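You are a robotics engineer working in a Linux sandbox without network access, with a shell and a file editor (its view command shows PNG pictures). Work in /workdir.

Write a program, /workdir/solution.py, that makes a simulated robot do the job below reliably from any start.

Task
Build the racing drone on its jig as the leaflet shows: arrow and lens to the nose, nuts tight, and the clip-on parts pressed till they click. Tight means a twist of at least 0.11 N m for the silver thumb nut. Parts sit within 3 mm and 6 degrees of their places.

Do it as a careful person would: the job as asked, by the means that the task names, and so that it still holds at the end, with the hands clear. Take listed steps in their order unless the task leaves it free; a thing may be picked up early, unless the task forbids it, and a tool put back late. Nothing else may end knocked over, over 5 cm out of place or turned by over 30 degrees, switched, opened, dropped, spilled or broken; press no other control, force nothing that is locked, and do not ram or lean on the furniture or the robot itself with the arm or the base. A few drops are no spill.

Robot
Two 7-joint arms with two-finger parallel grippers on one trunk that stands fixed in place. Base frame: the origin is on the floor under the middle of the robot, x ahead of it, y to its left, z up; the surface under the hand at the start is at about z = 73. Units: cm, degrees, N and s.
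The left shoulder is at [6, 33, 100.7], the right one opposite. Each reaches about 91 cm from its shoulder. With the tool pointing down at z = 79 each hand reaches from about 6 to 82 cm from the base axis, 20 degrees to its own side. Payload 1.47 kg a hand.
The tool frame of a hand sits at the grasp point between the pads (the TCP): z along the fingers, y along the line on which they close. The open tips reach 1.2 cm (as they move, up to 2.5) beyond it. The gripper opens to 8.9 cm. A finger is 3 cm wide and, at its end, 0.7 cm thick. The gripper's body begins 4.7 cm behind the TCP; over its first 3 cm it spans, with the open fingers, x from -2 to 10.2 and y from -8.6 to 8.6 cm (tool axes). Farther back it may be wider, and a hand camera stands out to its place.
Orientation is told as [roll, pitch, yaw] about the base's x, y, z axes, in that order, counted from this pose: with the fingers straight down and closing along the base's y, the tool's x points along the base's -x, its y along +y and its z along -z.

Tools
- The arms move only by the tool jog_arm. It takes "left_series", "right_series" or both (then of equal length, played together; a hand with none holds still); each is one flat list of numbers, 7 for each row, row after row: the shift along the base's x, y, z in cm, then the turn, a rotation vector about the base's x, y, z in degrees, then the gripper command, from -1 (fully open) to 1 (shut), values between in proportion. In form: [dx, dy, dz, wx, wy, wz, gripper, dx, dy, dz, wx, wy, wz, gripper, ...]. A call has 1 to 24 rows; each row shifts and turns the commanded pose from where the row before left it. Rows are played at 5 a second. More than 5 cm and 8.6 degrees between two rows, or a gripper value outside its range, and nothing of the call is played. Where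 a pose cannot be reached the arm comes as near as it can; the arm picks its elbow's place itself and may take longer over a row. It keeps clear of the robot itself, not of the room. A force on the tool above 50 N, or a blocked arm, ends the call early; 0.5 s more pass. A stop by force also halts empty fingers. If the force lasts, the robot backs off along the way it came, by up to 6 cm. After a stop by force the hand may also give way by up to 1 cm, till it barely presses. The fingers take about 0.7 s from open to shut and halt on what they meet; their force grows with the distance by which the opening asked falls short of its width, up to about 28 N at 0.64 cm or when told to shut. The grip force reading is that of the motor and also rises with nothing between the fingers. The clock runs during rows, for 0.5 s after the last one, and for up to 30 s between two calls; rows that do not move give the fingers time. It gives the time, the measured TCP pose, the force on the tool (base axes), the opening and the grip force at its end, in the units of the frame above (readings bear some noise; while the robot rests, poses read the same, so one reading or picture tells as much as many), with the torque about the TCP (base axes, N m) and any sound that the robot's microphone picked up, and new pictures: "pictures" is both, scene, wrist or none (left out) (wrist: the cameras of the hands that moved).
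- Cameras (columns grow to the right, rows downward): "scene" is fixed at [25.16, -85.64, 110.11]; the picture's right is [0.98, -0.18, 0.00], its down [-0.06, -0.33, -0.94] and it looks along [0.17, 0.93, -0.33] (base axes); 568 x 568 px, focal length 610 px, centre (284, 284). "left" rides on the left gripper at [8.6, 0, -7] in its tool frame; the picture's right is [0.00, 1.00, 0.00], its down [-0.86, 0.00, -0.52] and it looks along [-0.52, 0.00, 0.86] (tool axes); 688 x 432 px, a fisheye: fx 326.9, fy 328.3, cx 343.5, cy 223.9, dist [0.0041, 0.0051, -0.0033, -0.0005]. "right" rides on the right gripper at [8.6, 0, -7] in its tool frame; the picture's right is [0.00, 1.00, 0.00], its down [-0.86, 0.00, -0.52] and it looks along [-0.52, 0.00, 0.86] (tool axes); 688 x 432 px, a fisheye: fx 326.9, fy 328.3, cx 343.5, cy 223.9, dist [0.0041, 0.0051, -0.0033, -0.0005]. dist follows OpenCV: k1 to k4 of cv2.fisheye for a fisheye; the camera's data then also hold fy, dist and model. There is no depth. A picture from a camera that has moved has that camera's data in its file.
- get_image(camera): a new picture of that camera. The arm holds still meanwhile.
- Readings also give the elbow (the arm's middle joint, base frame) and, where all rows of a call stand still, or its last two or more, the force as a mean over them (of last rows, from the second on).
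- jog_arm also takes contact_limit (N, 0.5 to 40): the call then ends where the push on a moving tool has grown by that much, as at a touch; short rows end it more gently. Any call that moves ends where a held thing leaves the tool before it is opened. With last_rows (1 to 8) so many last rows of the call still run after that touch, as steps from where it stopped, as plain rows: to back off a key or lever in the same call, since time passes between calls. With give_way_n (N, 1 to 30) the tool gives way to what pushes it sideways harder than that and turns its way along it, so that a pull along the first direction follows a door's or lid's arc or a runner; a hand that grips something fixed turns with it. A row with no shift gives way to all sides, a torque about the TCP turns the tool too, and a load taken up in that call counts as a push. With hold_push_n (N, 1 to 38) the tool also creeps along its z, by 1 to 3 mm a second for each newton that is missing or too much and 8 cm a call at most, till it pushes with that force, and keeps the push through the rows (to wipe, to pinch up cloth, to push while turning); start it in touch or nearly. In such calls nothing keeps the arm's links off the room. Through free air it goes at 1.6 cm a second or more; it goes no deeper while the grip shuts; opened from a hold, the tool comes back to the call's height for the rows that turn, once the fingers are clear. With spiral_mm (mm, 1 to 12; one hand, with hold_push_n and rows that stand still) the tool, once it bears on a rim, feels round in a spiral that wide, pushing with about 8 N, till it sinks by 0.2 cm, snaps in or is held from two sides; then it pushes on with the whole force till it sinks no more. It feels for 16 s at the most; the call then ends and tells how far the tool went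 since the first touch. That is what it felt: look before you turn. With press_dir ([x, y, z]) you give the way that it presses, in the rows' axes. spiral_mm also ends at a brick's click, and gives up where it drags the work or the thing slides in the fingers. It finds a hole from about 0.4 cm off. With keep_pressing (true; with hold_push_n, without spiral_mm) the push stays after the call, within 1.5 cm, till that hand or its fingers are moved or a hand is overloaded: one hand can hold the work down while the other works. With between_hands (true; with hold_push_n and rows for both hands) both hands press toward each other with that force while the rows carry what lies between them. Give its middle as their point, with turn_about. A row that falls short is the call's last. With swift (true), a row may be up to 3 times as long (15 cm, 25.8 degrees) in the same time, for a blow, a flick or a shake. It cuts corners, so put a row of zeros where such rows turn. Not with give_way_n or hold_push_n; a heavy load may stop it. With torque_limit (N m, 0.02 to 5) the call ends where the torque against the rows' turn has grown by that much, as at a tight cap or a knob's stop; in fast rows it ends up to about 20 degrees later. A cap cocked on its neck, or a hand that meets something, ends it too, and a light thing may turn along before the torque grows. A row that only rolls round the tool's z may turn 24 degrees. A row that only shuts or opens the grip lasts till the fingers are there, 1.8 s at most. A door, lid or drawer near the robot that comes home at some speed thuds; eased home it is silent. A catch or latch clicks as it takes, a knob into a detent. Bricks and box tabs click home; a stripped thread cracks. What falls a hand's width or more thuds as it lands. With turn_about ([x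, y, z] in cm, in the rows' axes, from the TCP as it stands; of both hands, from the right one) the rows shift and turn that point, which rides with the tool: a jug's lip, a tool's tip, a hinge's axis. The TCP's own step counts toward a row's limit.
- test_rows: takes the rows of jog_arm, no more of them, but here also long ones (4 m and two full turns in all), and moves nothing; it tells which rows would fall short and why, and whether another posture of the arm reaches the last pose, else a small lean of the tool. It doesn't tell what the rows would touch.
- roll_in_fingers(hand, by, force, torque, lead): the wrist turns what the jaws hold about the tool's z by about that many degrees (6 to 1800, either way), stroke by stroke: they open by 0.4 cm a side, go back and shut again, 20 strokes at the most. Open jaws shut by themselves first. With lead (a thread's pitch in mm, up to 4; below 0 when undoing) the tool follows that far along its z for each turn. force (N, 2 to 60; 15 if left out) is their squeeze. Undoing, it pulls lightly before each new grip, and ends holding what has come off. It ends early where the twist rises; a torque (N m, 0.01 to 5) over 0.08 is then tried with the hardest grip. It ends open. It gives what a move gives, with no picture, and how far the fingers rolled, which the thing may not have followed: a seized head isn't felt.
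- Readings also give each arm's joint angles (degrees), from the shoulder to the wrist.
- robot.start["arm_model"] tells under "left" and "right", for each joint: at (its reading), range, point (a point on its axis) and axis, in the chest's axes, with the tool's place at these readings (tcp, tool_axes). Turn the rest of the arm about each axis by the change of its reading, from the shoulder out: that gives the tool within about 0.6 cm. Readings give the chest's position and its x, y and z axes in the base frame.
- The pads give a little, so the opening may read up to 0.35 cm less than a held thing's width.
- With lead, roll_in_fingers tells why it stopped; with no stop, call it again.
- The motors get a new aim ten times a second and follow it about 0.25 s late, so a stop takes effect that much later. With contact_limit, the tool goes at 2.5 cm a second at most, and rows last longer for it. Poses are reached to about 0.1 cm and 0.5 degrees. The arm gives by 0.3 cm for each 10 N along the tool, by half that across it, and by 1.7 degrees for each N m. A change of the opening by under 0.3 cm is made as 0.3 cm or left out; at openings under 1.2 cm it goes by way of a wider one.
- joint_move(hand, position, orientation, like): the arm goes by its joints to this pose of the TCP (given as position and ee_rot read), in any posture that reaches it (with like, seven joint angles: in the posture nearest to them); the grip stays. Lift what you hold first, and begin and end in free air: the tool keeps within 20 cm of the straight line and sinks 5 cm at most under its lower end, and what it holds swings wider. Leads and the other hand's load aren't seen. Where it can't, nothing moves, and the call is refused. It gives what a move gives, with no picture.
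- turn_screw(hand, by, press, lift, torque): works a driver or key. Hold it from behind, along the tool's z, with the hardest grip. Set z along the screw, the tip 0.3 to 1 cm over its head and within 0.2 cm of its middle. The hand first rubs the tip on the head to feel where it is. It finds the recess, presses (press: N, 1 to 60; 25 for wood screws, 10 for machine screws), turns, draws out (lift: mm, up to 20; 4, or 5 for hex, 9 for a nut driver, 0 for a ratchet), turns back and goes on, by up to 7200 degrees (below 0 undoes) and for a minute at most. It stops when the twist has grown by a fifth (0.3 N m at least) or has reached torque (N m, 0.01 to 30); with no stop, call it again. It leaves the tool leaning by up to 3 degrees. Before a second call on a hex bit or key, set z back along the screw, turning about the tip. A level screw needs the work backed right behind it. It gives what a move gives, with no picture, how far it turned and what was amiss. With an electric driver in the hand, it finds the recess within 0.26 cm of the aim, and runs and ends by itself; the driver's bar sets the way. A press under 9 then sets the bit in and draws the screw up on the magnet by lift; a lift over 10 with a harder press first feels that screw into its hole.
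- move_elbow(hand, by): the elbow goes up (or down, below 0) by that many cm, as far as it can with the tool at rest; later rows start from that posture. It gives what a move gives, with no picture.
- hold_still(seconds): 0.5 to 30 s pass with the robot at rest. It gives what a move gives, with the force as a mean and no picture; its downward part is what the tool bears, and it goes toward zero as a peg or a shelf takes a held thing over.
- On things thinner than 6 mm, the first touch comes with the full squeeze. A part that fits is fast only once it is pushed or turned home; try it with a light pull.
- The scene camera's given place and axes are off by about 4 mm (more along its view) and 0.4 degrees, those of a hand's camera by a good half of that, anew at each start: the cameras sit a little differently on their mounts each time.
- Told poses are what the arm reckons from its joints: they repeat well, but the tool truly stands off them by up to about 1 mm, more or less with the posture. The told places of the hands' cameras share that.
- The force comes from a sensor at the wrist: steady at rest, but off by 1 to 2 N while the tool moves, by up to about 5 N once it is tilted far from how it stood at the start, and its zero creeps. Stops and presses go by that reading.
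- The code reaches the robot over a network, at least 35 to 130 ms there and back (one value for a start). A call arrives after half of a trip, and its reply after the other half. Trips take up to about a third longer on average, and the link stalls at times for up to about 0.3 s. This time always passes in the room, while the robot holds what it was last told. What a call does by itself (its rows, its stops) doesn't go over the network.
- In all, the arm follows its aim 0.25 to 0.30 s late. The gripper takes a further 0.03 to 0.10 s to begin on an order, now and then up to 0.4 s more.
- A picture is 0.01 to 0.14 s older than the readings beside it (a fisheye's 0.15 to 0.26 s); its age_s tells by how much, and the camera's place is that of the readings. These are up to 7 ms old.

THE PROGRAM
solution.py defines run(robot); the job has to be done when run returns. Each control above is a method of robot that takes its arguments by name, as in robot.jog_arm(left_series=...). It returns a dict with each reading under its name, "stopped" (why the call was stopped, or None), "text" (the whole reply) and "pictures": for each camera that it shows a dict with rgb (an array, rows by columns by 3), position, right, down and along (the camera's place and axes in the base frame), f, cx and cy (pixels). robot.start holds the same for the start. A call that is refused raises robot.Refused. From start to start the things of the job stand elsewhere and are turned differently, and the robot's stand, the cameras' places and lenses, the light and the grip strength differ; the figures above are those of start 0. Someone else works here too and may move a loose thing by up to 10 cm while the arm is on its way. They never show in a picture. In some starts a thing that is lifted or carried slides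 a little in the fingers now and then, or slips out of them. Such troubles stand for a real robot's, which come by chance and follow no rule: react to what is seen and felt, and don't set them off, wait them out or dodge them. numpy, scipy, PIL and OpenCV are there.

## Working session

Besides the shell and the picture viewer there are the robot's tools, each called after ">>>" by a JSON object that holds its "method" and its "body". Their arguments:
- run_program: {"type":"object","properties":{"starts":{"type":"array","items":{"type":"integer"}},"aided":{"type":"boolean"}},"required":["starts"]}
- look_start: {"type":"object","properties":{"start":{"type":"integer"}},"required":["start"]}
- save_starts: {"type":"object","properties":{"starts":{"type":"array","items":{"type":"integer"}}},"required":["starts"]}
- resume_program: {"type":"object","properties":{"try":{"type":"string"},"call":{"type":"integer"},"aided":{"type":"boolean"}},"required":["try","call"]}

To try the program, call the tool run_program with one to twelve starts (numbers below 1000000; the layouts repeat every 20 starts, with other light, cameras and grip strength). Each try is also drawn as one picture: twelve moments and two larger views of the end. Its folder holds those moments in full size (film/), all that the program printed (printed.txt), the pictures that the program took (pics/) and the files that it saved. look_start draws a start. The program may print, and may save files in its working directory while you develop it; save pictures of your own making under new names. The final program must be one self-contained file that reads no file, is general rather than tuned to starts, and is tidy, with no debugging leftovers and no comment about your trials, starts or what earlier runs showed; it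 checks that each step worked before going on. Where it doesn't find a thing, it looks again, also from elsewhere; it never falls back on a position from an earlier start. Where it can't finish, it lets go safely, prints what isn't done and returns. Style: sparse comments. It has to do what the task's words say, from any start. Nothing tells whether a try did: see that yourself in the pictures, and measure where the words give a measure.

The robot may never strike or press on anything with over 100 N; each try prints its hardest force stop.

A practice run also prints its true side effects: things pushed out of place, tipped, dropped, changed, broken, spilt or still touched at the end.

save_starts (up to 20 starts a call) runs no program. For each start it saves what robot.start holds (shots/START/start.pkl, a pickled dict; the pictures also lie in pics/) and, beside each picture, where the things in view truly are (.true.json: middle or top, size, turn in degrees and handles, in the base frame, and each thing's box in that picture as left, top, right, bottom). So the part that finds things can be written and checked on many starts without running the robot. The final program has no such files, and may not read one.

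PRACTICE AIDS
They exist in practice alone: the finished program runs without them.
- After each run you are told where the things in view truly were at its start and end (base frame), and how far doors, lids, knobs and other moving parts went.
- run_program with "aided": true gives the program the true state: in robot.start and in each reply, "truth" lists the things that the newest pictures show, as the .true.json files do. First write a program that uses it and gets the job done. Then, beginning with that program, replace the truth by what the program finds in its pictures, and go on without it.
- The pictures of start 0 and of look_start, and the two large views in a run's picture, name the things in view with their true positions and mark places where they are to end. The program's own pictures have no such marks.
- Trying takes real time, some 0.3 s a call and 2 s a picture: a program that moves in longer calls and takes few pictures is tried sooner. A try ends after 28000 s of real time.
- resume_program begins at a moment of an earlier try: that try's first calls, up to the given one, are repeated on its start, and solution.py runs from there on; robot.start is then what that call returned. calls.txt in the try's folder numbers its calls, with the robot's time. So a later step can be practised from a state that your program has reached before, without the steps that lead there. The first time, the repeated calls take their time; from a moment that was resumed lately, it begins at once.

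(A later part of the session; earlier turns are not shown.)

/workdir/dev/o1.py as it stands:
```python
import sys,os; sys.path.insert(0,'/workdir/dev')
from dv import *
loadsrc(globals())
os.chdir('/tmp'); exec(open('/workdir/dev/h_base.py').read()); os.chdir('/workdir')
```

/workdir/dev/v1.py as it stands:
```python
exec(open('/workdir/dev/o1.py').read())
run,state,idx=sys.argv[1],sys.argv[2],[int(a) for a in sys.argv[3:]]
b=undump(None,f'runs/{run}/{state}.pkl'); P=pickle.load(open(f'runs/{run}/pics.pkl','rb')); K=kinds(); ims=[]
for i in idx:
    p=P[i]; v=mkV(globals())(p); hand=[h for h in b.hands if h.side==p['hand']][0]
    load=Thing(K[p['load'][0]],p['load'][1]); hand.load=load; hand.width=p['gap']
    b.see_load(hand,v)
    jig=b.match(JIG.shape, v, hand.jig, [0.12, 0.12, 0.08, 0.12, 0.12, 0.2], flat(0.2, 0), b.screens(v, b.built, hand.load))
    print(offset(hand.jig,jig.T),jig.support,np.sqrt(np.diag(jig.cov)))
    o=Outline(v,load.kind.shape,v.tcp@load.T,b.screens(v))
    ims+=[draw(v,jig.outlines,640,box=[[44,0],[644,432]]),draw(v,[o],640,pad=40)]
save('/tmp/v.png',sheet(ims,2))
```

View /workdir/runs/017_start4/film.png

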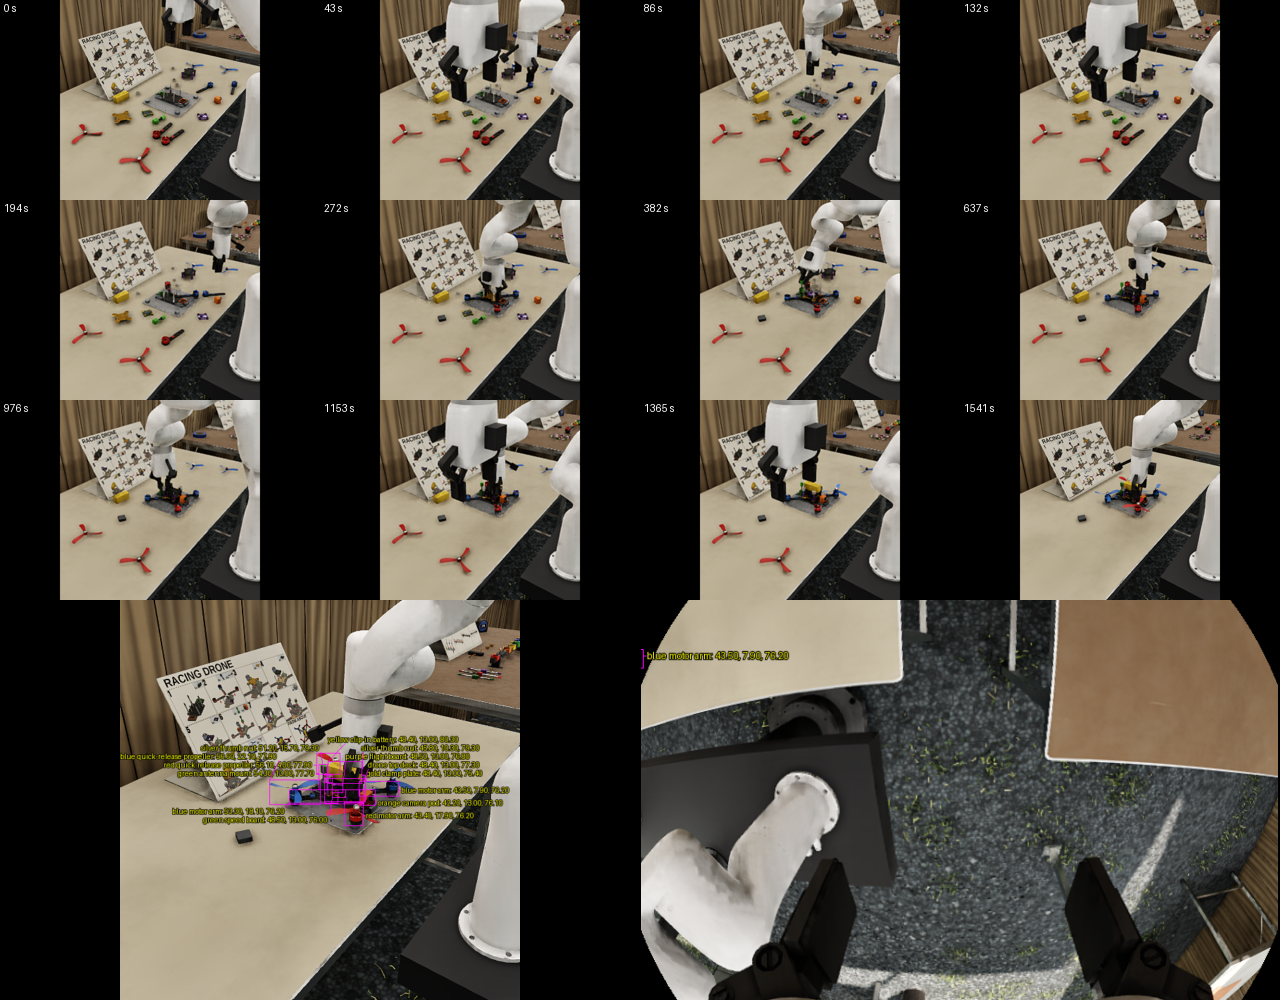

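```bash
cd /workdir && grep -h -o "heard[^|]*" runs/017_start*/log.txt | cut -c1-60 | sort | uniq -c | sort -rn | head; echo; grep -n "# cal" runs/017_start*/log.txt | cut -c1-200; echo; sed -n '/STATE s7/,$p' runs/017_start1/log.txt | grep -v '^  refine' | cut -c1-230 | tail -75
```

```text
     15 heard: snap 
     15 heard': 'snap'}

runs/017_start1/log.txt:61:# cal right 6 [ 0.   -0.01 -0.05 -0.07  0.   -0.37] [53.52  8.   73.  ] 73.0 0.7
runs/017_start1/log.txt:62:# cal right 12 [-0.01  0.   -0.1  -0.08 -0.01 -0.25] [53.51  7.99 73.02] 73.0 0.6
runs/017_start1/log.txt:83:# cal left 6 [ 0.06  0.05 -0.42 -0.26 -0.    0.01] [53.55  7.96 73.02] 73.02 0.71
runs/017_start1/log.txt:84:# cal left 12 [ 0.04  0.08 -0.46 -0.25  0.03 -0.08] [53.54  7.96 73.05] 73.02 0.63
runs/017_start2/log.txt:61:# cal right 6 [ 0.21  0.01  0.71 -0.16  0.11 -0.03] [43.52  3.03 73.03] 73.03 0.6
runs/017_start2/log.txt:62:# cal right 12 [ 0.19  0.05  0.7  -0.11  0.11  0.1 ] [43.51  3.02 73.03] 73.03 0.51
runs/017_start2/log.txt:79:# cal left 5 [-0.05 -0.12 -0.02 -0.09  0.1   0.09] [43.41  3.06 72.93] 72.94 0.55
runs/017_start2/log.txt:80:# cal left 10 [-0.07 -0.08 -0.03 -0.04  0.16  0.02] [43.41  3.06 72.94] 72.94 0.45
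runs/017_start3/log.txt:59:# cal right 5 [-0.14  0.12 -0.08 -0.18 -0.   -0.09] [43.41 -1.94 73.01] 73.01 0.55
runs/017_start3/log.txt:60:# cal right 10 [-0.17  0.12 -0.1  -0.19  0.03 -0.04] [43.41 -1.94 73.02] 73.01 0.45
runs/017_start3/log.txt:79:# cal left 6 [-0.2   0.04  0.05  0.04  0.2   0.12] [43.44 -1.88 72.91] 72.92 0.68
runs/017_start3/log.txt:80:# cal left 12 [-0.2   0.06  0.04  0.06  0.23  0.07] [43.44 -1.88 72.92] 72.92 0.54
runs/017_start4/log.txt:61:# cal right 6 [-0.14  0.01  0.19  0.02  0.1   0.13] [48.58 13.04 73.01] 73.01 0.81
runs/017_start4/log.txt:62:# cal right 12 [-0.17  0.05  0.18  0.07  0.13  0.2 ] [48.58 13.04 73.02] 73.01 0.64
runs/017_start4/log.txt:79:# cal left 5 [-0.32 -0.18 -0.01  0.19  0.02  0.12] [48.43 13.05 72.96] 72.96 0.51
runs/017_start4/log.txt:80:# cal left 10 [-0.32 -0.14 -0.03  0.25  0.03  0.11] [48.43 13.05 72.97] 72.96 0.45

179 left jog_arm {'left_series': 24} -> [41.79 16.07 90.98] [ 32.2   6.4 127.1] F[-2.  -0.9 -1.6] M[ 0.06 -0.14  0.08] gap 8.88 
180 left jog_arm {'left_series': 15} -> [35.44 20.49 89.03] [ 0.1 50.2 46.5] F[-2.2 -1.4 -2.2] M[-0.01 -0.01  0.08] gap 8.88 
181 pic 42
# spot antenna score 0.85 sup 0.90 [33.83 15.49 73.03] 48.9
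182 left jog_arm {'left_series': 5} -> [35.8  17.66 80.05] [ 0.1 50.3 48.7] F[-2.2 -1.6 -2.2] M[ 0.01 -0.03  0.08] gap 2.48 
183 left jog_arm {'left_series': 3} -> [35.78 17.68 80.06] [-0.4 49.9 48.9] F[-2.2 -1.6 -2.2] M[ 0.02 -0.03  0.09] gap 2.48 
184 left jog_arm {'left_series': 3} -> [35.76 17.64 80.09] [ 0.1 49.9 49.1] F[-2.1 -1.4 -2.1] M[ 0.01 -0.02  0.09] gap 2.48 
185 left jog_arm {'left_series': 3} -> [35.75 17.64 80.08] [ 0.2 49.9 49.1] F[-2.1 -1.4 -2.2] M[-0.01 -0.02  0.09] gap 2.48 
186 left jog_arm {'left_series': 14, 'contact_limit': 3} -> [35.73 17.63 75.8 ] [ 0.1 49.9 49.1] F[-1.9 -1.4 -1.4] M[ 0.01 -0.02  0.06] gap 2.48 stopped in row 13 (left hand): TOUCH
# touch -0.04 [-0.07 -0.02 -0.02  0.08 -0.1  -0.15]
187 left jog_arm {'left_series': 2} -> [35.7  17.63 75.91] [ 0.2 49.9 49.1] F[-2.1 -1.6 -2.2] M[ 0.01 -0.01  0.07] gap 2.48 
188 left jog_arm {'left_series': 2} -> [35.7  17.63 75.9 ] [ 0.2 49.9 49.1] F[-2.2 -1.6 -2.2] M[ 0.01 -0.02  0.08] gap 1.48 
# grip gap 1.48 [-0.03 -0.   -0.05  0.09  0.1  -0.13]
189 left jog_arm {'left_series': 24} -> [59.46  5.73 88.01] [  0.2 -42.   90.3] F[1.5 1.  2.5] M[-0.39  0.22  0.14] gap 1.48 
190 left jog_arm {'left_series': 2} -> [59.46  5.74 88.03] [  0.2 -42.   90.3] F[1.4 1.  2.5] M[-0.38  0.21  0.14] gap 1.48 
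191 pic 43
# load sup 0.85/148 [-0.04  0.02 -0.   -0.   -0.13  0.21] sup 0.86/148 [ 0.07  0.02 -0.05 -0.01 -2.4   0.23]
# jig sup 0.71/423 [ 0.02  0.01  0.03  0.1  -0.03  0.02]
192 left jog_arm {'left_series': 4} -> [59.44  5.76 81.46] [ -0.3 -41.9  90.8] F[1.5 1.3 2.6] M[-0.43  0.22  0.14] gap 1.48 
193 left jog_arm {'left_series': 3} -> [59.45  5.75 81.48] [ -0.3 -41.9  90.8] F[1.6 1.2 2.7] M[-0.43  0.23  0.15] gap 1.48 
194 left jog_arm {'left_series': 3} -> [59.36  5.7  81.57] [ -0.3 -41.9  90.3] F[1.6 1.  2.2] M[-0.36  0.23  0.16] gap 1.48 
# aligned [-0.04 -0.01  1.04 -0.02 -0.04 -0.22]
195 left jog_arm {'left_series': 11, 'contact_limit': 5} -> [59.41  5.69 80.98] [ -0.3 -41.9  90.3] F[1.8 1.4 3.1] M[-0.39  0.25  0.19] gap 1.48 stopped in row 8 (left hand): TOUCH
# lowered [-0.05 -0.06  0.45 -0.02 -0.04 -0.22] [1.8 1.4 3.1]
196 left jog_arm {'left_series': 2} -> [59.38  5.69 81.59] [ -0.3 -41.9  90.3] F[1.7 1.3 2.3] M[-0.4   0.24  0.16] gap 1.48 
197 left jog_arm {'left_series': 4} -> [59.39  5.77 88.07] [ -0.3 -41.9  90.3] F[1.5 1.2 2.3] M[-0.37  0.21  0.14] gap 1.48 
198 pic 44
# load sup 0.85/147 [ 0.    0.    0.   -0.01 -0.12  0.14] sup 0.86/147 [ 0.07  0.   -0.03 -0.02 -1.72  0.13]
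# jig sup 0.72/424 [ 0.03 -0.02  0.01  0.09 -0.01  0.03]
199 left jog_arm {'left_series': 4} -> [59.35  5.76 81.45] [ -0.3 -41.9  90.3] F[1.9 1.  2.3] M[-0.34  0.27  0.19] gap 1.48 
# aligned [ 0.    0.    0.94  0.11 -0.14 -0.32]
200 left jog_arm {'left_series': 10, 'contact_limit': 5} -> [59.37  5.72 80.96] [ -0.3 -41.9  90.3] F[1.7 1.4 3. ] M[-0.36  0.25  0.18] gap 1.48 stopped in row 8 (left hand): TOUCH
# lowered [-0.04 -0.02  0.45  0.11 -0.14 -0.32] [1.7 1.4 3. ]
201 left jog_arm {'left_series': 12, 'hold_push_n': 10, 'press_dir': [0, 0, -1], 'spiral_mm': 3} -> [59.12  6.86 80.54] [ -1.4 -42.5  88.6] F[ 4.5 -0.7 10.7] M[-0.33  0.09  0.1 ] gap 1.48 
    the left tool went since the first touch: [-0.28, 1.16, -0.43]
# felt [ 1.16  0.05  0.06 -0.71 -0.74 -2.76] [ 4.5 -0.7 10.7]
202 left jog_arm {'left_series': 12, 'hold_push_n': 15, 'press_dir': [0, 0, -1]} -> [59.17  6.93 80.53] [ -1.3 -42.8  88.7] F[ 1.8  0.9 14.9] M[-0.22  0.19  0.12] gap 1.48 
# pressed 15 0 [ 1.26  0.01  0.06 -0.64 -1.04 -2.59]
203 left jog_arm {'left_series': 12, 'hold_push_n': 24, 'press_dir': [0, 0, -1]} -> [59.37  7.45 80.16] [ -1.5 -43.6  89.2] F[ 0.9  7.8 23. ] M[0.15 0.27 0.15] gap 1.48 
# pressed 24 0 [ 1.86 -0.19 -0.28 -0.78 -1.84 -2.23]
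204 left jog_arm {'left_series': 12, 'hold_push_n': 33, 'press_dir': [0, 0, -1]} -> [59.32  7.52 79.95] [ -1.6 -44.1  89.4] F[-5.  10.3 32.5] M[0.31 0.34 0.21] gap 1.48 
# pressed 33 0 [ 1.98 -0.14 -0.46 -0.85 -2.34 -2.1 ]
205 left jog_arm {'left_series': 2} -> [59.27  7.54 79.97] [ -1.4 -43.3  88.9] F[6.4 6.  5.7] M[-0.15  0.09  0.19] gap 1.48 
206 left jog_arm {'left_series': 5} -> [59.02  5.3  87.79] [  0.3 -41.4  90.3] F[1.8 1.3 2.2] M[-0.36  0.24  0.17] gap 1.52 
207 pic 45
# load sup 0.28/151 [-0.   -0.05 -0.    0.11 -0.   -0.79] sup 0.59/148 [ 0.07 -0.03 -0.54  0.17 -4.54 -0.69]
# jig sup 0.73/431 [0.05 0.01 0.02 0.04 0.02 0.04]
208 left jog_arm {'left_series': 4} -> [59.29  6.27 81.22] [  0.4 -37.2  89.3] F[1.7 0.9 1.9] M[-0.29  0.24  0.15] gap 1.52 
# aligned [ 0.02  0.01  0.98  0.11  0.07 -0.47]
209 left jog_arm {'left_series': 10, 'contact_limit': 5} -> [59.34  6.28 80.66] [  0.4 -37.2  89.4] F[2.1 1.  2.5] M[-0.3   0.24  0.16] gap 1.48 stopped in row 9 (left hand): TOUCH
# lowered [ 0.03 -0.04  0.42  0.11  0.07 -0.37] [2.1 1.  2.5]
210 left jog_arm {'left_series': 12, 'hold_push_n': 10, 'press_dir': [0, 0, -1], 'spiral_mm': 3} -> [58.92  6.03 80.11] [  0.7 -37.1  89.3] F[1.7 0.5 2.8] M[-0.29  0.22  0.13] gap 1.48 stopped in row 12 (left hand): it sank and be
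    the left tool went since the first touch: [-0.47, -0.23, -0.52]
# felt [-0.22  0.41 -0.13  0.35  0.17 -0.29] [1.7 0.5 2.8]
211 left jog_arm {'left_series': 12, 'hold_push_n': 15, 'press_dir': [0, 0, -1]} -> [58.98  5.98 80.1 ] [  0.6 -37.3  89.5] F[-3.   2.9 14.7] M[-0.1   0.38  0.17] gap 1.48 
# pressed 15 0 [-0.26  0.35 -0.14  0.27 -0.03 -0.15]
212 left jog_arm {'left_series': 12, 'hold_push_n': 24, 'press_dir': [0, 0, -1]} -> [59.1   6.01 80.05] [  0.2 -37.5  89.9] F[-4.2  4.7 23.6] M[0.   0.41 0.19] gap 1.48 
# pressed 24 0 [-0.21  0.2  -0.18 -0.05 -0.23  0.01]
213 left jog_arm {'left_series': 12, 'hold_push_n': 33, 'press_dir': [0, 0, -1]} -> [59.18  6.   80.04] [  0.1 -37.6  90. ] F[-7.4  6.1 32.6] M[0.12 0.53 0.2 ] gap 1.48 
# pressed 33 0 [-0.21  0.11 -0.19 -0.13 -0.33  0.05]
214 left jog_arm {'left_series': 2} -> [59.18  6.04 80.05] [  0.3 -37.2  89.6] F[ 1.   2.3 12.1] M[-0.19  0.22  0.15] gap 1.48 
215 left jog_arm {'left_series': 5} -> [59.08  6.26 87.22] [  0.6 -37.2  89.6] F[1.4 0.7 2. ] M[-0.27  0.21  0.12] gap 1.48 
216 pic 46
# load sup 0.23/154 [-0.03 -0.01 -0.    0.2   0.01 -1.81] sup 0.52/124 [-0.14  0.06 -0.65  0.15 10.56 -1.39]
# jig sup 0.72/439 [0.02 0.01 0.02 0.09 0.03 0.03]
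217 left jog_arm {'left_series': 4} -> [59.34  6.36 80.41] [  1.9 -47.6  87.6] F[2.1 1.2 2.7] M[-0.44  0.26  0.23] gap 1.48 
# aligned [-0.01  0.04  0.95  0.03  0.15 -0.07]
218 left jog_arm {'left_series': 10, 'contact_limit': 5} -> [59.33  6.36 80.24] [  2.  -47.7  87.6] F[1.8 1.2 3.1] M[-0.35  0.26  0.2 ] gap 1.48 stopped in row 5 (left hand): TOUCH
# lowered [0.   0.06 0.78 0.1  0.05 0.  ] [1.8 1.2 3.1]
219 left jog_arm {'left_series': 12, 'hold_push_n': 10, 'press_dir': [0, 0, -1], 'spiral_mm': 3} -> [59.31  6.62 79.92] [ -0.7 -47.9  89.7] F[1.  1.3 4. ] M[-0.36  0.25  0.17] gap 1.48 stopped in row 12 (left hand): it sank and be
    the left tool went since the first touch: [-0.03, 0.28, -0.3]
# felt [ 0.27 -0.07  0.46 -1.72 -0.1   0.1 ] [1.  1.3 4. ]
220 left jog_arm {'left_series': 2} -> [59.31  6.65 80.47] [ -0.8 -47.9  89.8] F[1.8 1.3 1. ] M[-0.41  0.2   0.18] gap 1.48 
221 left jog_arm {'left_series': 4} -> [59.34  6.33 86.96] [  1.9 -47.7  87.7] F[2.  1.  2.1] M[-0.34  0.26  0.21] gap 1.48 
# TROUBLE the antenna won't go on
```

```bash
cd /workdir && cat dev/dv.py | head -70; python dev/v1.py 017_start1 s7 43 45
```

```text
import sys, pickle, glob, json, time
sys.path.insert(0,'/workdir/dev')
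import numpy as np, cv2
np.set_printoptions(precision=3,suppress=True,linewidth=160)
def loadsrc(g,pat='abcdefgh'):
    for f in sorted(glob.glob('/workdir/src/*.py')):
        if f.split('/')[-1][0] in pat: exec(compile(open(f).read(),f,'exec'),g)
def save(n,im): cv2.imwrite(n,np.ascontiguousarray(np.clip(im,0,255).astype(np.uint8)[...,::-1]))
def draw(view,outs,size=480,pad=12,gamma=.7,box=None,label='',meas=False):
    uv=np.vstack([o.uv for o in outs]) if box is None else np.array(box,float)
    if not len(uv): uv=np.array([[200,100],[480,380.]])
    c=(uv.min(0)+uv.max(0))/2; r=(uv.max(0)-uv.min(0)).max()/2+pad; s=size/(2*r)
    M=np.array([[s,0,size/2-s*c[0]],[0,s,size/2-s*c[1]]])
    im=cv2.warpAffine(255*(np.clip(view.rgb,0,255)/255)**gamma,M,(size,size),flags=cv2.INTER_CUBIC); im=np.clip(im,0,255).astype(np.uint8)
    for k,o in enumerate(outs):
        if not len(o.uv): continue
        g,w=o.measure(2)
        for p,gg,ww,sh in zip(o.uv@M[:,:2].T+M[:,2],g,w,o.share):
            col=((0,255,0),(0,255,255))[k%2] if ww>.3*sh and abs(gg)<1 else (255,0,255)
            cv2.circle(im,(int(round(p[0]*8)),int(round(p[1]*8))),7,col,-1,cv2.LINE_AA,3)
    for j,l in enumerate(label.split('\n')): cv2.putText(im,l,(4,16+16*j),0,.5,(0,0,0),3); cv2.putText(im,l,(4,16+16*j),0,.5,(255,255,0),1)
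    return im
def sheet(ims,cols=4):
    ims=list(ims); ims+=[np.zeros_like(ims[0])]*(-len(ims)%cols)
    return np.vstack([np.hstack(ims[i:i+cols]) for i in range(0,len(ims),cols)])
def truth(start):
    T={}
    for f in sorted(glob.glob('/workdir/shots/%d/pics/*.true.json'%(start%20))):
        for x in json.load(open(f))['things']:
            if 'centre' in x: T[(x['name'],tuple(x['centre']))]=x
    return list(T.values())
def mkV(g):
    nom=g['pose'](g['CAMERA'],np.array([g['Y'],np.cross(g['SIGHT'],g['Y']),g['SIGHT']]).T)
    def V(p):
        m=p.get('mount',np.zeros(6)); m=g['nudged'](nom,m) if m.ndim==1 else m
        import types
        return g['View'](p,types.SimpleNamespace(T=g['pose'](p['tcp'],p['R']),gap=p.get('gap',8.88),mount=m))
    return V
[ 0.02  0.01  0.03  0.1  -0.03  0.02] 0.7080569345019557 [0.01 0.03 0.02 0.08 0.09 0.1 ]
[0.05 0.01 0.02 0.04 0.02 0.04] 0.7341422682815856 [0.01 0.03 0.02 0.08 0.08 0.09]
```

View /tmp/v.png

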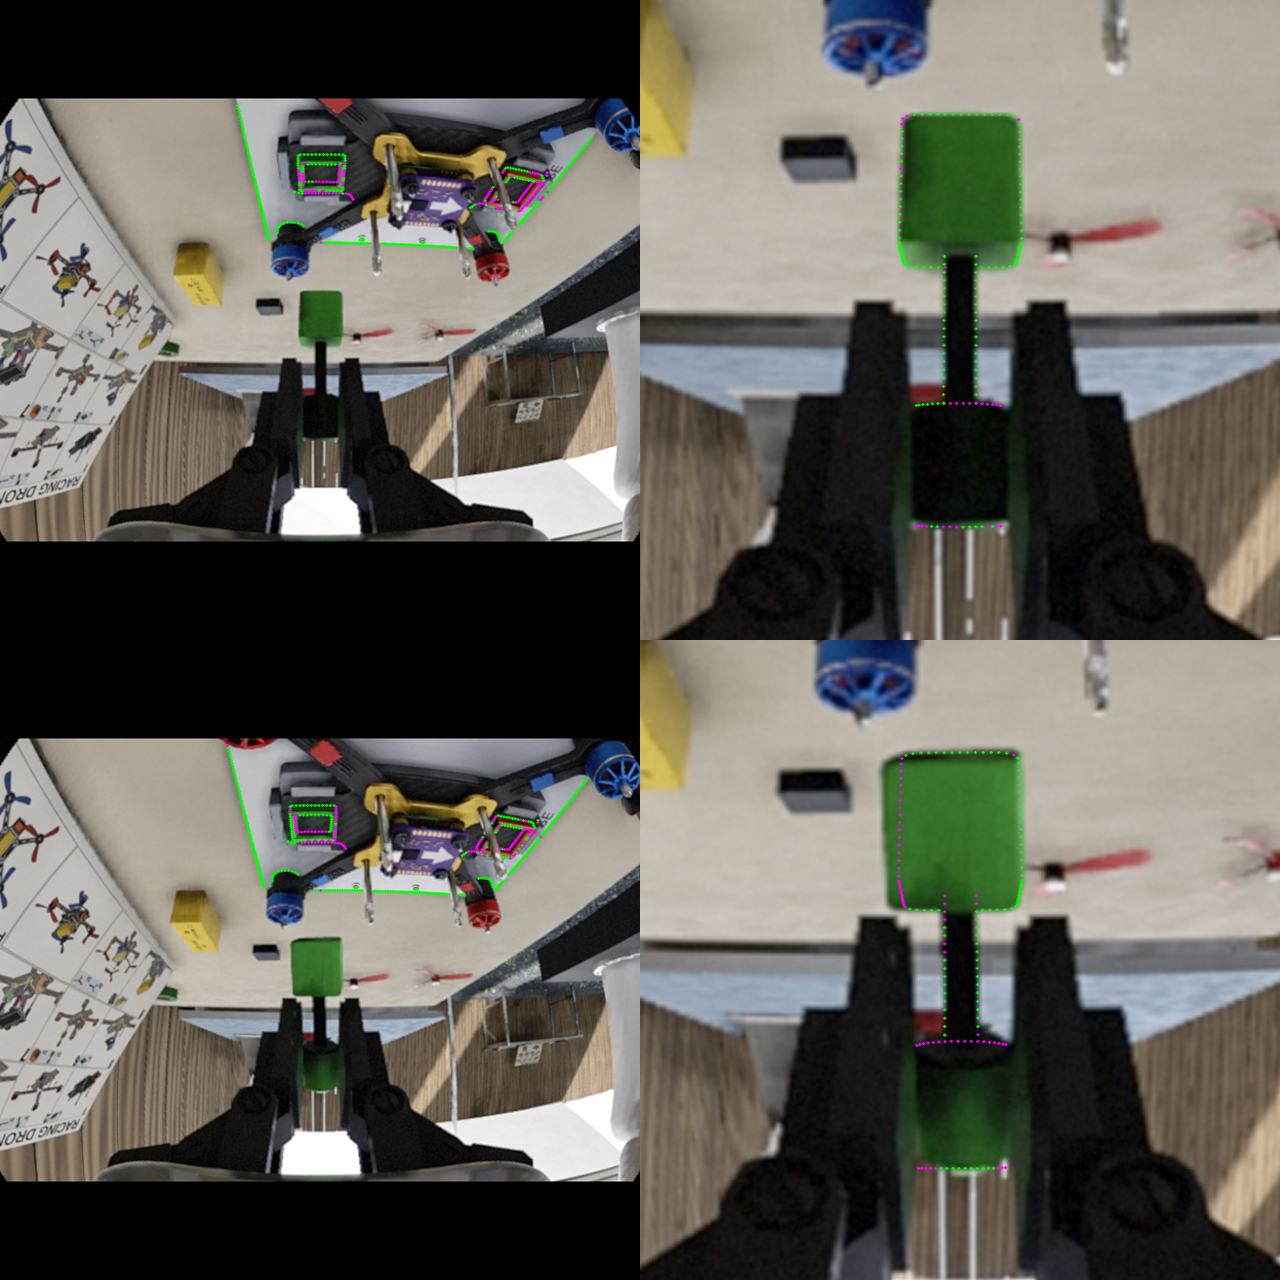

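```bash
cd /workdir && for s in 2 3 4; do echo == $s; awk '/# step antenna/,/STATE s8/' runs/017_start$s/log.txt | grep '^#' | cut -c1-200; done; echo; echo == battery 3;  sed -n '/STATE s14/,$p' runs/017_start3/log.txt | grep -v '^  refine' | cut -c1-200 | grep -v "left_series': [234]} \|right_series': [234]} " | tail -52
```

```text
== 2
# step antenna left 50
# spot antenna score 1.00 sup 0.87 [49.32 20.49 72.99] 134.7
# touch -0.12 [-0.11 -0.01  0.06  0.13 -0.1  -0.2 ]
# grip gap 1.49 [-0.01  0.01 -0.02  0.16  0.1  -0.12]
# load sup 0.81/148 [-0.07  0.03 -0.01 -0.13 -0.11  0.74] sup 0.86/148 [ 0.05  0.02 -0.08 -0.15 -2.7   0.74]
# jig sup 0.71/426 [-0.01  0.02  0.02 -0.03 -0.04 -0.07]
# aligned [0.05 0.04 1.01 0.12 0.02 0.2 ]
# lowered [ 0.07  0.03  0.37  0.12 -0.08  0.1 ] [0.  0.8 0.5]
# pressed 15 1 [ 0.15 -0.04 -0.04 -0.1  -0.38  0.4 ]
# check sup 0.71/183 [ 0.02 -0.03  0.01 -0.05 -0.18 -0.04]
# STATE s8.pkl call 247
== 3
# step antenna left 50
# spot antenna score 1.00 sup 0.83 [49.24 20.65 72.97] 89.8
# touch -0.06 [-0.12 -0.04 -0.06 -0.08  0.1  -0.02]
# grip gap 1.49 [ 0.02 -0.01 -0.07 -0.05 -0.1  -0.07]
# load sup 0.77/148 [-0.05  0.01  0.01 -0.09 -0.19  0.41] sup 0.83/147 [-0.04  0.01  0.07 -0.19 -1.42  0.36]
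# jig sup 0.67/421 [ 0.02 -0.06  0.1  -0.01 -0.01 -0.02]
# aligned [ 0.05 -0.01  0.96 -0.08  0.22 -0.06]
# lowered [ 0.02 -0.02  0.14 -0.08  0.12 -0.06] [-0.1  0.   2. ]
# pressed 15 0 [-0.06 -0.15  0.1  -0.38 -0.28  0.07]
# pressed 24 1 [-0.02 -0.14 -0.01 -0.52 -0.58  0.33]
# check sup 0.74/183 [ 0.04 -0.03 -0.04 -0.   -0.19  0.62]
# STATE s8.pkl call 230
== 4
# step antenna left 50
# spot antenna score 1.00 sup 0.88 [52.33 26.87 73.  ] 45.4
# touch -0.01 [-0.   -0.02  0.02  0.01 -0.1   0.08]
# grip gap 1.48 [-0.08  0.03  0.01  0.03  0.1   0.13]
# load sup 0.79/147 [-0.12 -0.03 -0.    0.04 -0.17 -0.36] sup 0.86/147 [-0.07 -0.03  0.07  0.06 -2.94 -0.07]
# jig sup 0.68/423 [-0.09 -0.09  0.07  0.04  0.05  0.12]
# aligned [-0.   -0.    0.97 -0.2  -0.21 -0.02]
# lowered [ 0.03 -0.06  0.39 -0.2  -0.21 -0.02] [0.7 0.4 0.1]
# load sup 0.85/148 [ 0.   -0.    0.   -0.01 -0.1   0.16] sup 0.86/148 [ 0.06 -0.    0.06 -0.02 -2.98  0.24]
# jig sup 0.64/420 [-0.07 -0.17  0.04  0.04  0.06  0.13]
# aligned [-0.04  0.04  1.01  0.01  0.49  0.32]
# lowered [-0.   -0.01  0.36  0.08  0.39  0.39] [ 1.   0.6 -0.2]
# felt [ 0.02 -0.08  0.01  0.38 -0.71  1.96] [-2.1  1.8  8.7]
# pressed 15 1 [ 0.02 -0.15 -0.14  0.02 -0.91  2.72]
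# check sup 0.73/182 [-0.03 -0.    0.    0.05 -0.01  0.28]
# STATE s8.pkl call 225

== battery 3
# load sup 0.62/129 [-0.08 -0.06 -0.    0.11 -0.28 -0.36] sup 0.75/129 [-0.36 -0.    0.29  0.09 -2.29 -0.04]
# jig sup 0.87/366 [ 0.03  0.03  0.01  0.01 -0.   -0.22]
# host sup 0.54/138 [-0.09  0.05  0.   -0.05 -0.1   0.37]
# aligned [-0.02 -0.01  0.91  0.14  0.1   0.2 ]
354 right jog_arm {'right_series': 9, 'contact_limit': 5} -> [43.61 -1.88 82.88] [   0.     2.4 -179.6] F[ 0.6 -0.7  0.7] M[0.01 0.12 0.02] gap 2.89 stopped in row 9 (right hand): TOUCH
# lowered [ 0.04  0.03 -0.05  0.14  0.1   0.2 ] [ 0.6 -0.7  0.7]
355 right jog_arm {'right_series': 12, 'hold_push_n': 15, 'press_dir': [0, 0, -1]} -> [43.64 -1.85 82.83] [   0.     3.2 -179.5] F[-2.4 -3.7 12.5] M[-0.1  -0.13  0.08] gap 2.89 
# pressed 15 0 [ 0.13  0.06 -0.1   0.15 -0.7   0.3 ]
356 right jog_arm {'right_series': 12, 'hold_push_n': 24, 'press_dir': [0, 0, -1]} -> [43.65 -1.84 82.83] [   0.     3.1 -179.5] F[-6.4 -7.1 22.6] M[-0.16  0.    0.07] gap 2.89 
# pressed 24 0 [ 0.13  0.07 -0.1   0.15 -0.6   0.3 ]
357 right jog_arm {'right_series': 12, 'hold_push_n': 33, 'press_dir': [0, 0, -1]} -> [43.68 -1.81 82.84] [   0.     2.9 -179.6] F[-10.3 -10.6  32.6] M[-0.27  0.28  0.06] gap 2.89 
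# pressed 33 0 [ 0.15  0.1  -0.09  0.14 -0.4   0.2 ]
360 pic 67
# load sup 0.70/129 [-0.01  0.   -0.   -0.03  0.29  0.09] sup 0.71/129 [ 0.    0.   -0.02 -0.07  0.42  0.07]
# jig sup 0.82/364 [ 0.02  0.02 -0.01  0.01  0.01  0.09]
# host sup 0.29/139 [ 0.06  0.11 -0.   -0.06  0.1   0.81]
# aligned [-0.   -0.03  0.9  -0.06  0.22 -0.16]
362 right jog_arm {'right_series': 9, 'contact_limit': 5} -> [43.82 -1.83 82.9 ] [   0.2    1.8 -179.1] F[ 0.  -0.8  0.8] M[0.02 0.07 0.04] gap 2.89 stopped in row 9 (right hand): TOUCH
# lowered [ 0.03 -0.02  0.   -0.06  0.22 -0.16] [ 0.  -0.8  0.8]
363 right jog_arm {'right_series': 12, 'hold_push_n': 15, 'press_dir': [0, 0, -1]} -> [43.88 -1.82 82.84] [   0.1    2.7 -179.1] F[-4.8 -6.1 13.5] M[-0.13 -0.19  0.02] gap 2.89 
# pressed 15 0 [ 0.16  0.   -0.06  0.04 -0.68 -0.15]
364 right jog_arm {'right_series': 12, 'hold_push_n': 24, 'press_dir': [0, 0, -1]} -> [43.92 -1.82 82.82] [   0.     2.5 -179.1] F[-7.6 -8.7 21.3] M[-0.19  0.05 -0.01] gap 2.89 
# pressed 24 0 [ 0.18  0.01 -0.08  0.14 -0.48 -0.15]
365 right jog_arm {'right_series': 12, 'hold_push_n': 33, 'press_dir': [0, 0, -1]} -> [43.92 -1.82 82.81] [   0.1    2.3 -179.1] F[-10.8 -11.5  31.1] M[-0.29  0.28 -0.02] gap 2.89 
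# pressed 33 0 [ 0.17 -0.   -0.09  0.04 -0.28 -0.15]
368 pic 68
# load sup 0.65/127 [ 0.04 -0.01  0.   -0.06 -0.28 -0.05] sup 0.69/128 [ 0.07 -0.02 -0.14  0.11  1.52 -0.16]
# jig sup 0.84/362 [ 0.02  0.02 -0.02  0.04  0.    0.04]
# host sup 0.38/148 [ 0.12 -0.04 -0.01  0.01  0.15 -0.07]
# aligned [-0.02 -0.01  0.9  -0.07  0.03  0.04]
371 right jog_arm {'right_series': 9, 'contact_limit': 5} -> [43.77 -1.96 82.82] [   0.1    2.2 -179.9] F[1.2 0.3 0.3] M[0.06 0.14 0.02] gap 2.89 stopped in row 9 (right hand): TOUCH
# lowered [-0.03  0.02 -0.06 -0.07  0.03  0.04] [1.2 0.3 0.3]
372 right jog_arm {'right_series': 12, 'hold_push_n': 15, 'press_dir': [0, 0, -1]} -> [43.93 -1.89 82.83] [   0.     2.3 -179.8] F[-2.2 -3.5 12.9] M[-0.04  0.24  0.1 ] gap 2.89 
# pressed 15 0 [ 0.14  0.1  -0.05  0.03 -0.07  0.14]
373 right jog_arm {'right_series': 12, 'hold_push_n': 24, 'press_dir': [0, 0, -1]} -> [43.93 -1.88 82.83] [   0.     2.3 -179.7] F[-5.7 -6.6 22.9] M[-0.12  0.41  0.11] gap 2.89 
# pressed 24 0 [ 0.14  0.11 -0.05  0.03 -0.07  0.24]
374 right jog_arm {'right_series': 12, 'hold_push_n': 33, 'press_dir': [0, 0, -1]} -> [43.94 -1.87 82.82] [   0.     2.5 -179.8] F[-9.  -8.3 31.7] M[-0.23  0.4   0.09] gap 2.89 
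# pressed 33 0 [ 0.16  0.12 -0.06  0.03 -0.27  0.14]
377 pic 69
# load sup 0.65/129 [-0.01  0.02 -0.    0.11 -0.17  0.07] sup 0.71/129 [-0.03  0.01 -0.07  0.1   1.14  0.03]
# jig sup 0.85/362 [ 0.03  0.03 -0.02 -0.02  0.    0.09]
# host sup 0.33/118 [-0.04  0.   -0.   -0.02  0.04  0.23]
# aligned [-0.05  0.02  0.96 -0.38  0.12 -0.2 ]
379 right jog_arm {'right_series': 10, 'contact_limit': 5} -> [43.6 -1.9 82.8] [   0.5    2.4 -179.7] F[ 0.7 -0.6  0.9] M[0.02 0.18 0.03] gap 2.89 stopped in row 10 (right hand): TOUCH
# lowered [-0.01  0.01 -0.09 -0.38  0.12 -0.2 ] [ 0.7 -0.6  0.9]
380 right jog_arm {'right_series': 12, 'hold_push_n': 15, 'press_dir': [0, 0, -1]} -> [43.66 -1.87 82.8 ] [   0.1    2.4 -179.7] F[-3.5 -3.9 13.6] M[0.1  0.36 0.05] gap 2.89 
# pressed 15 0 [ 0.05  0.07 -0.09  0.02  0.12 -0.18]
381 right jog_arm {'right_series': 12, 'hold_push_n': 24, 'press_dir': [0, 0, -1]} -> [43.68 -1.86 82.8 ] [   0.1    2.4 -179.7] F[-6.  -7.1 23.1] M[-0.04  0.45  0.04] gap 2.89 
# pressed 24 0 [ 0.07  0.08 -0.09  0.02  0.12 -0.18]
382 right jog_arm {'right_series': 12, 'hold_push_n': 33, 'press_dir': [0, 0, -1]} -> [43.69 -1.84 82.78] [   0.3    2.7 -179.7] F[-10.3 -10.7  32.7] M[-0.23  0.39  0.02] gap 2.89 
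# pressed 33 0 [ 0.1   0.08 -0.11 -0.18 -0.18 -0.19]
# TROUBLE the battery won't go on
```

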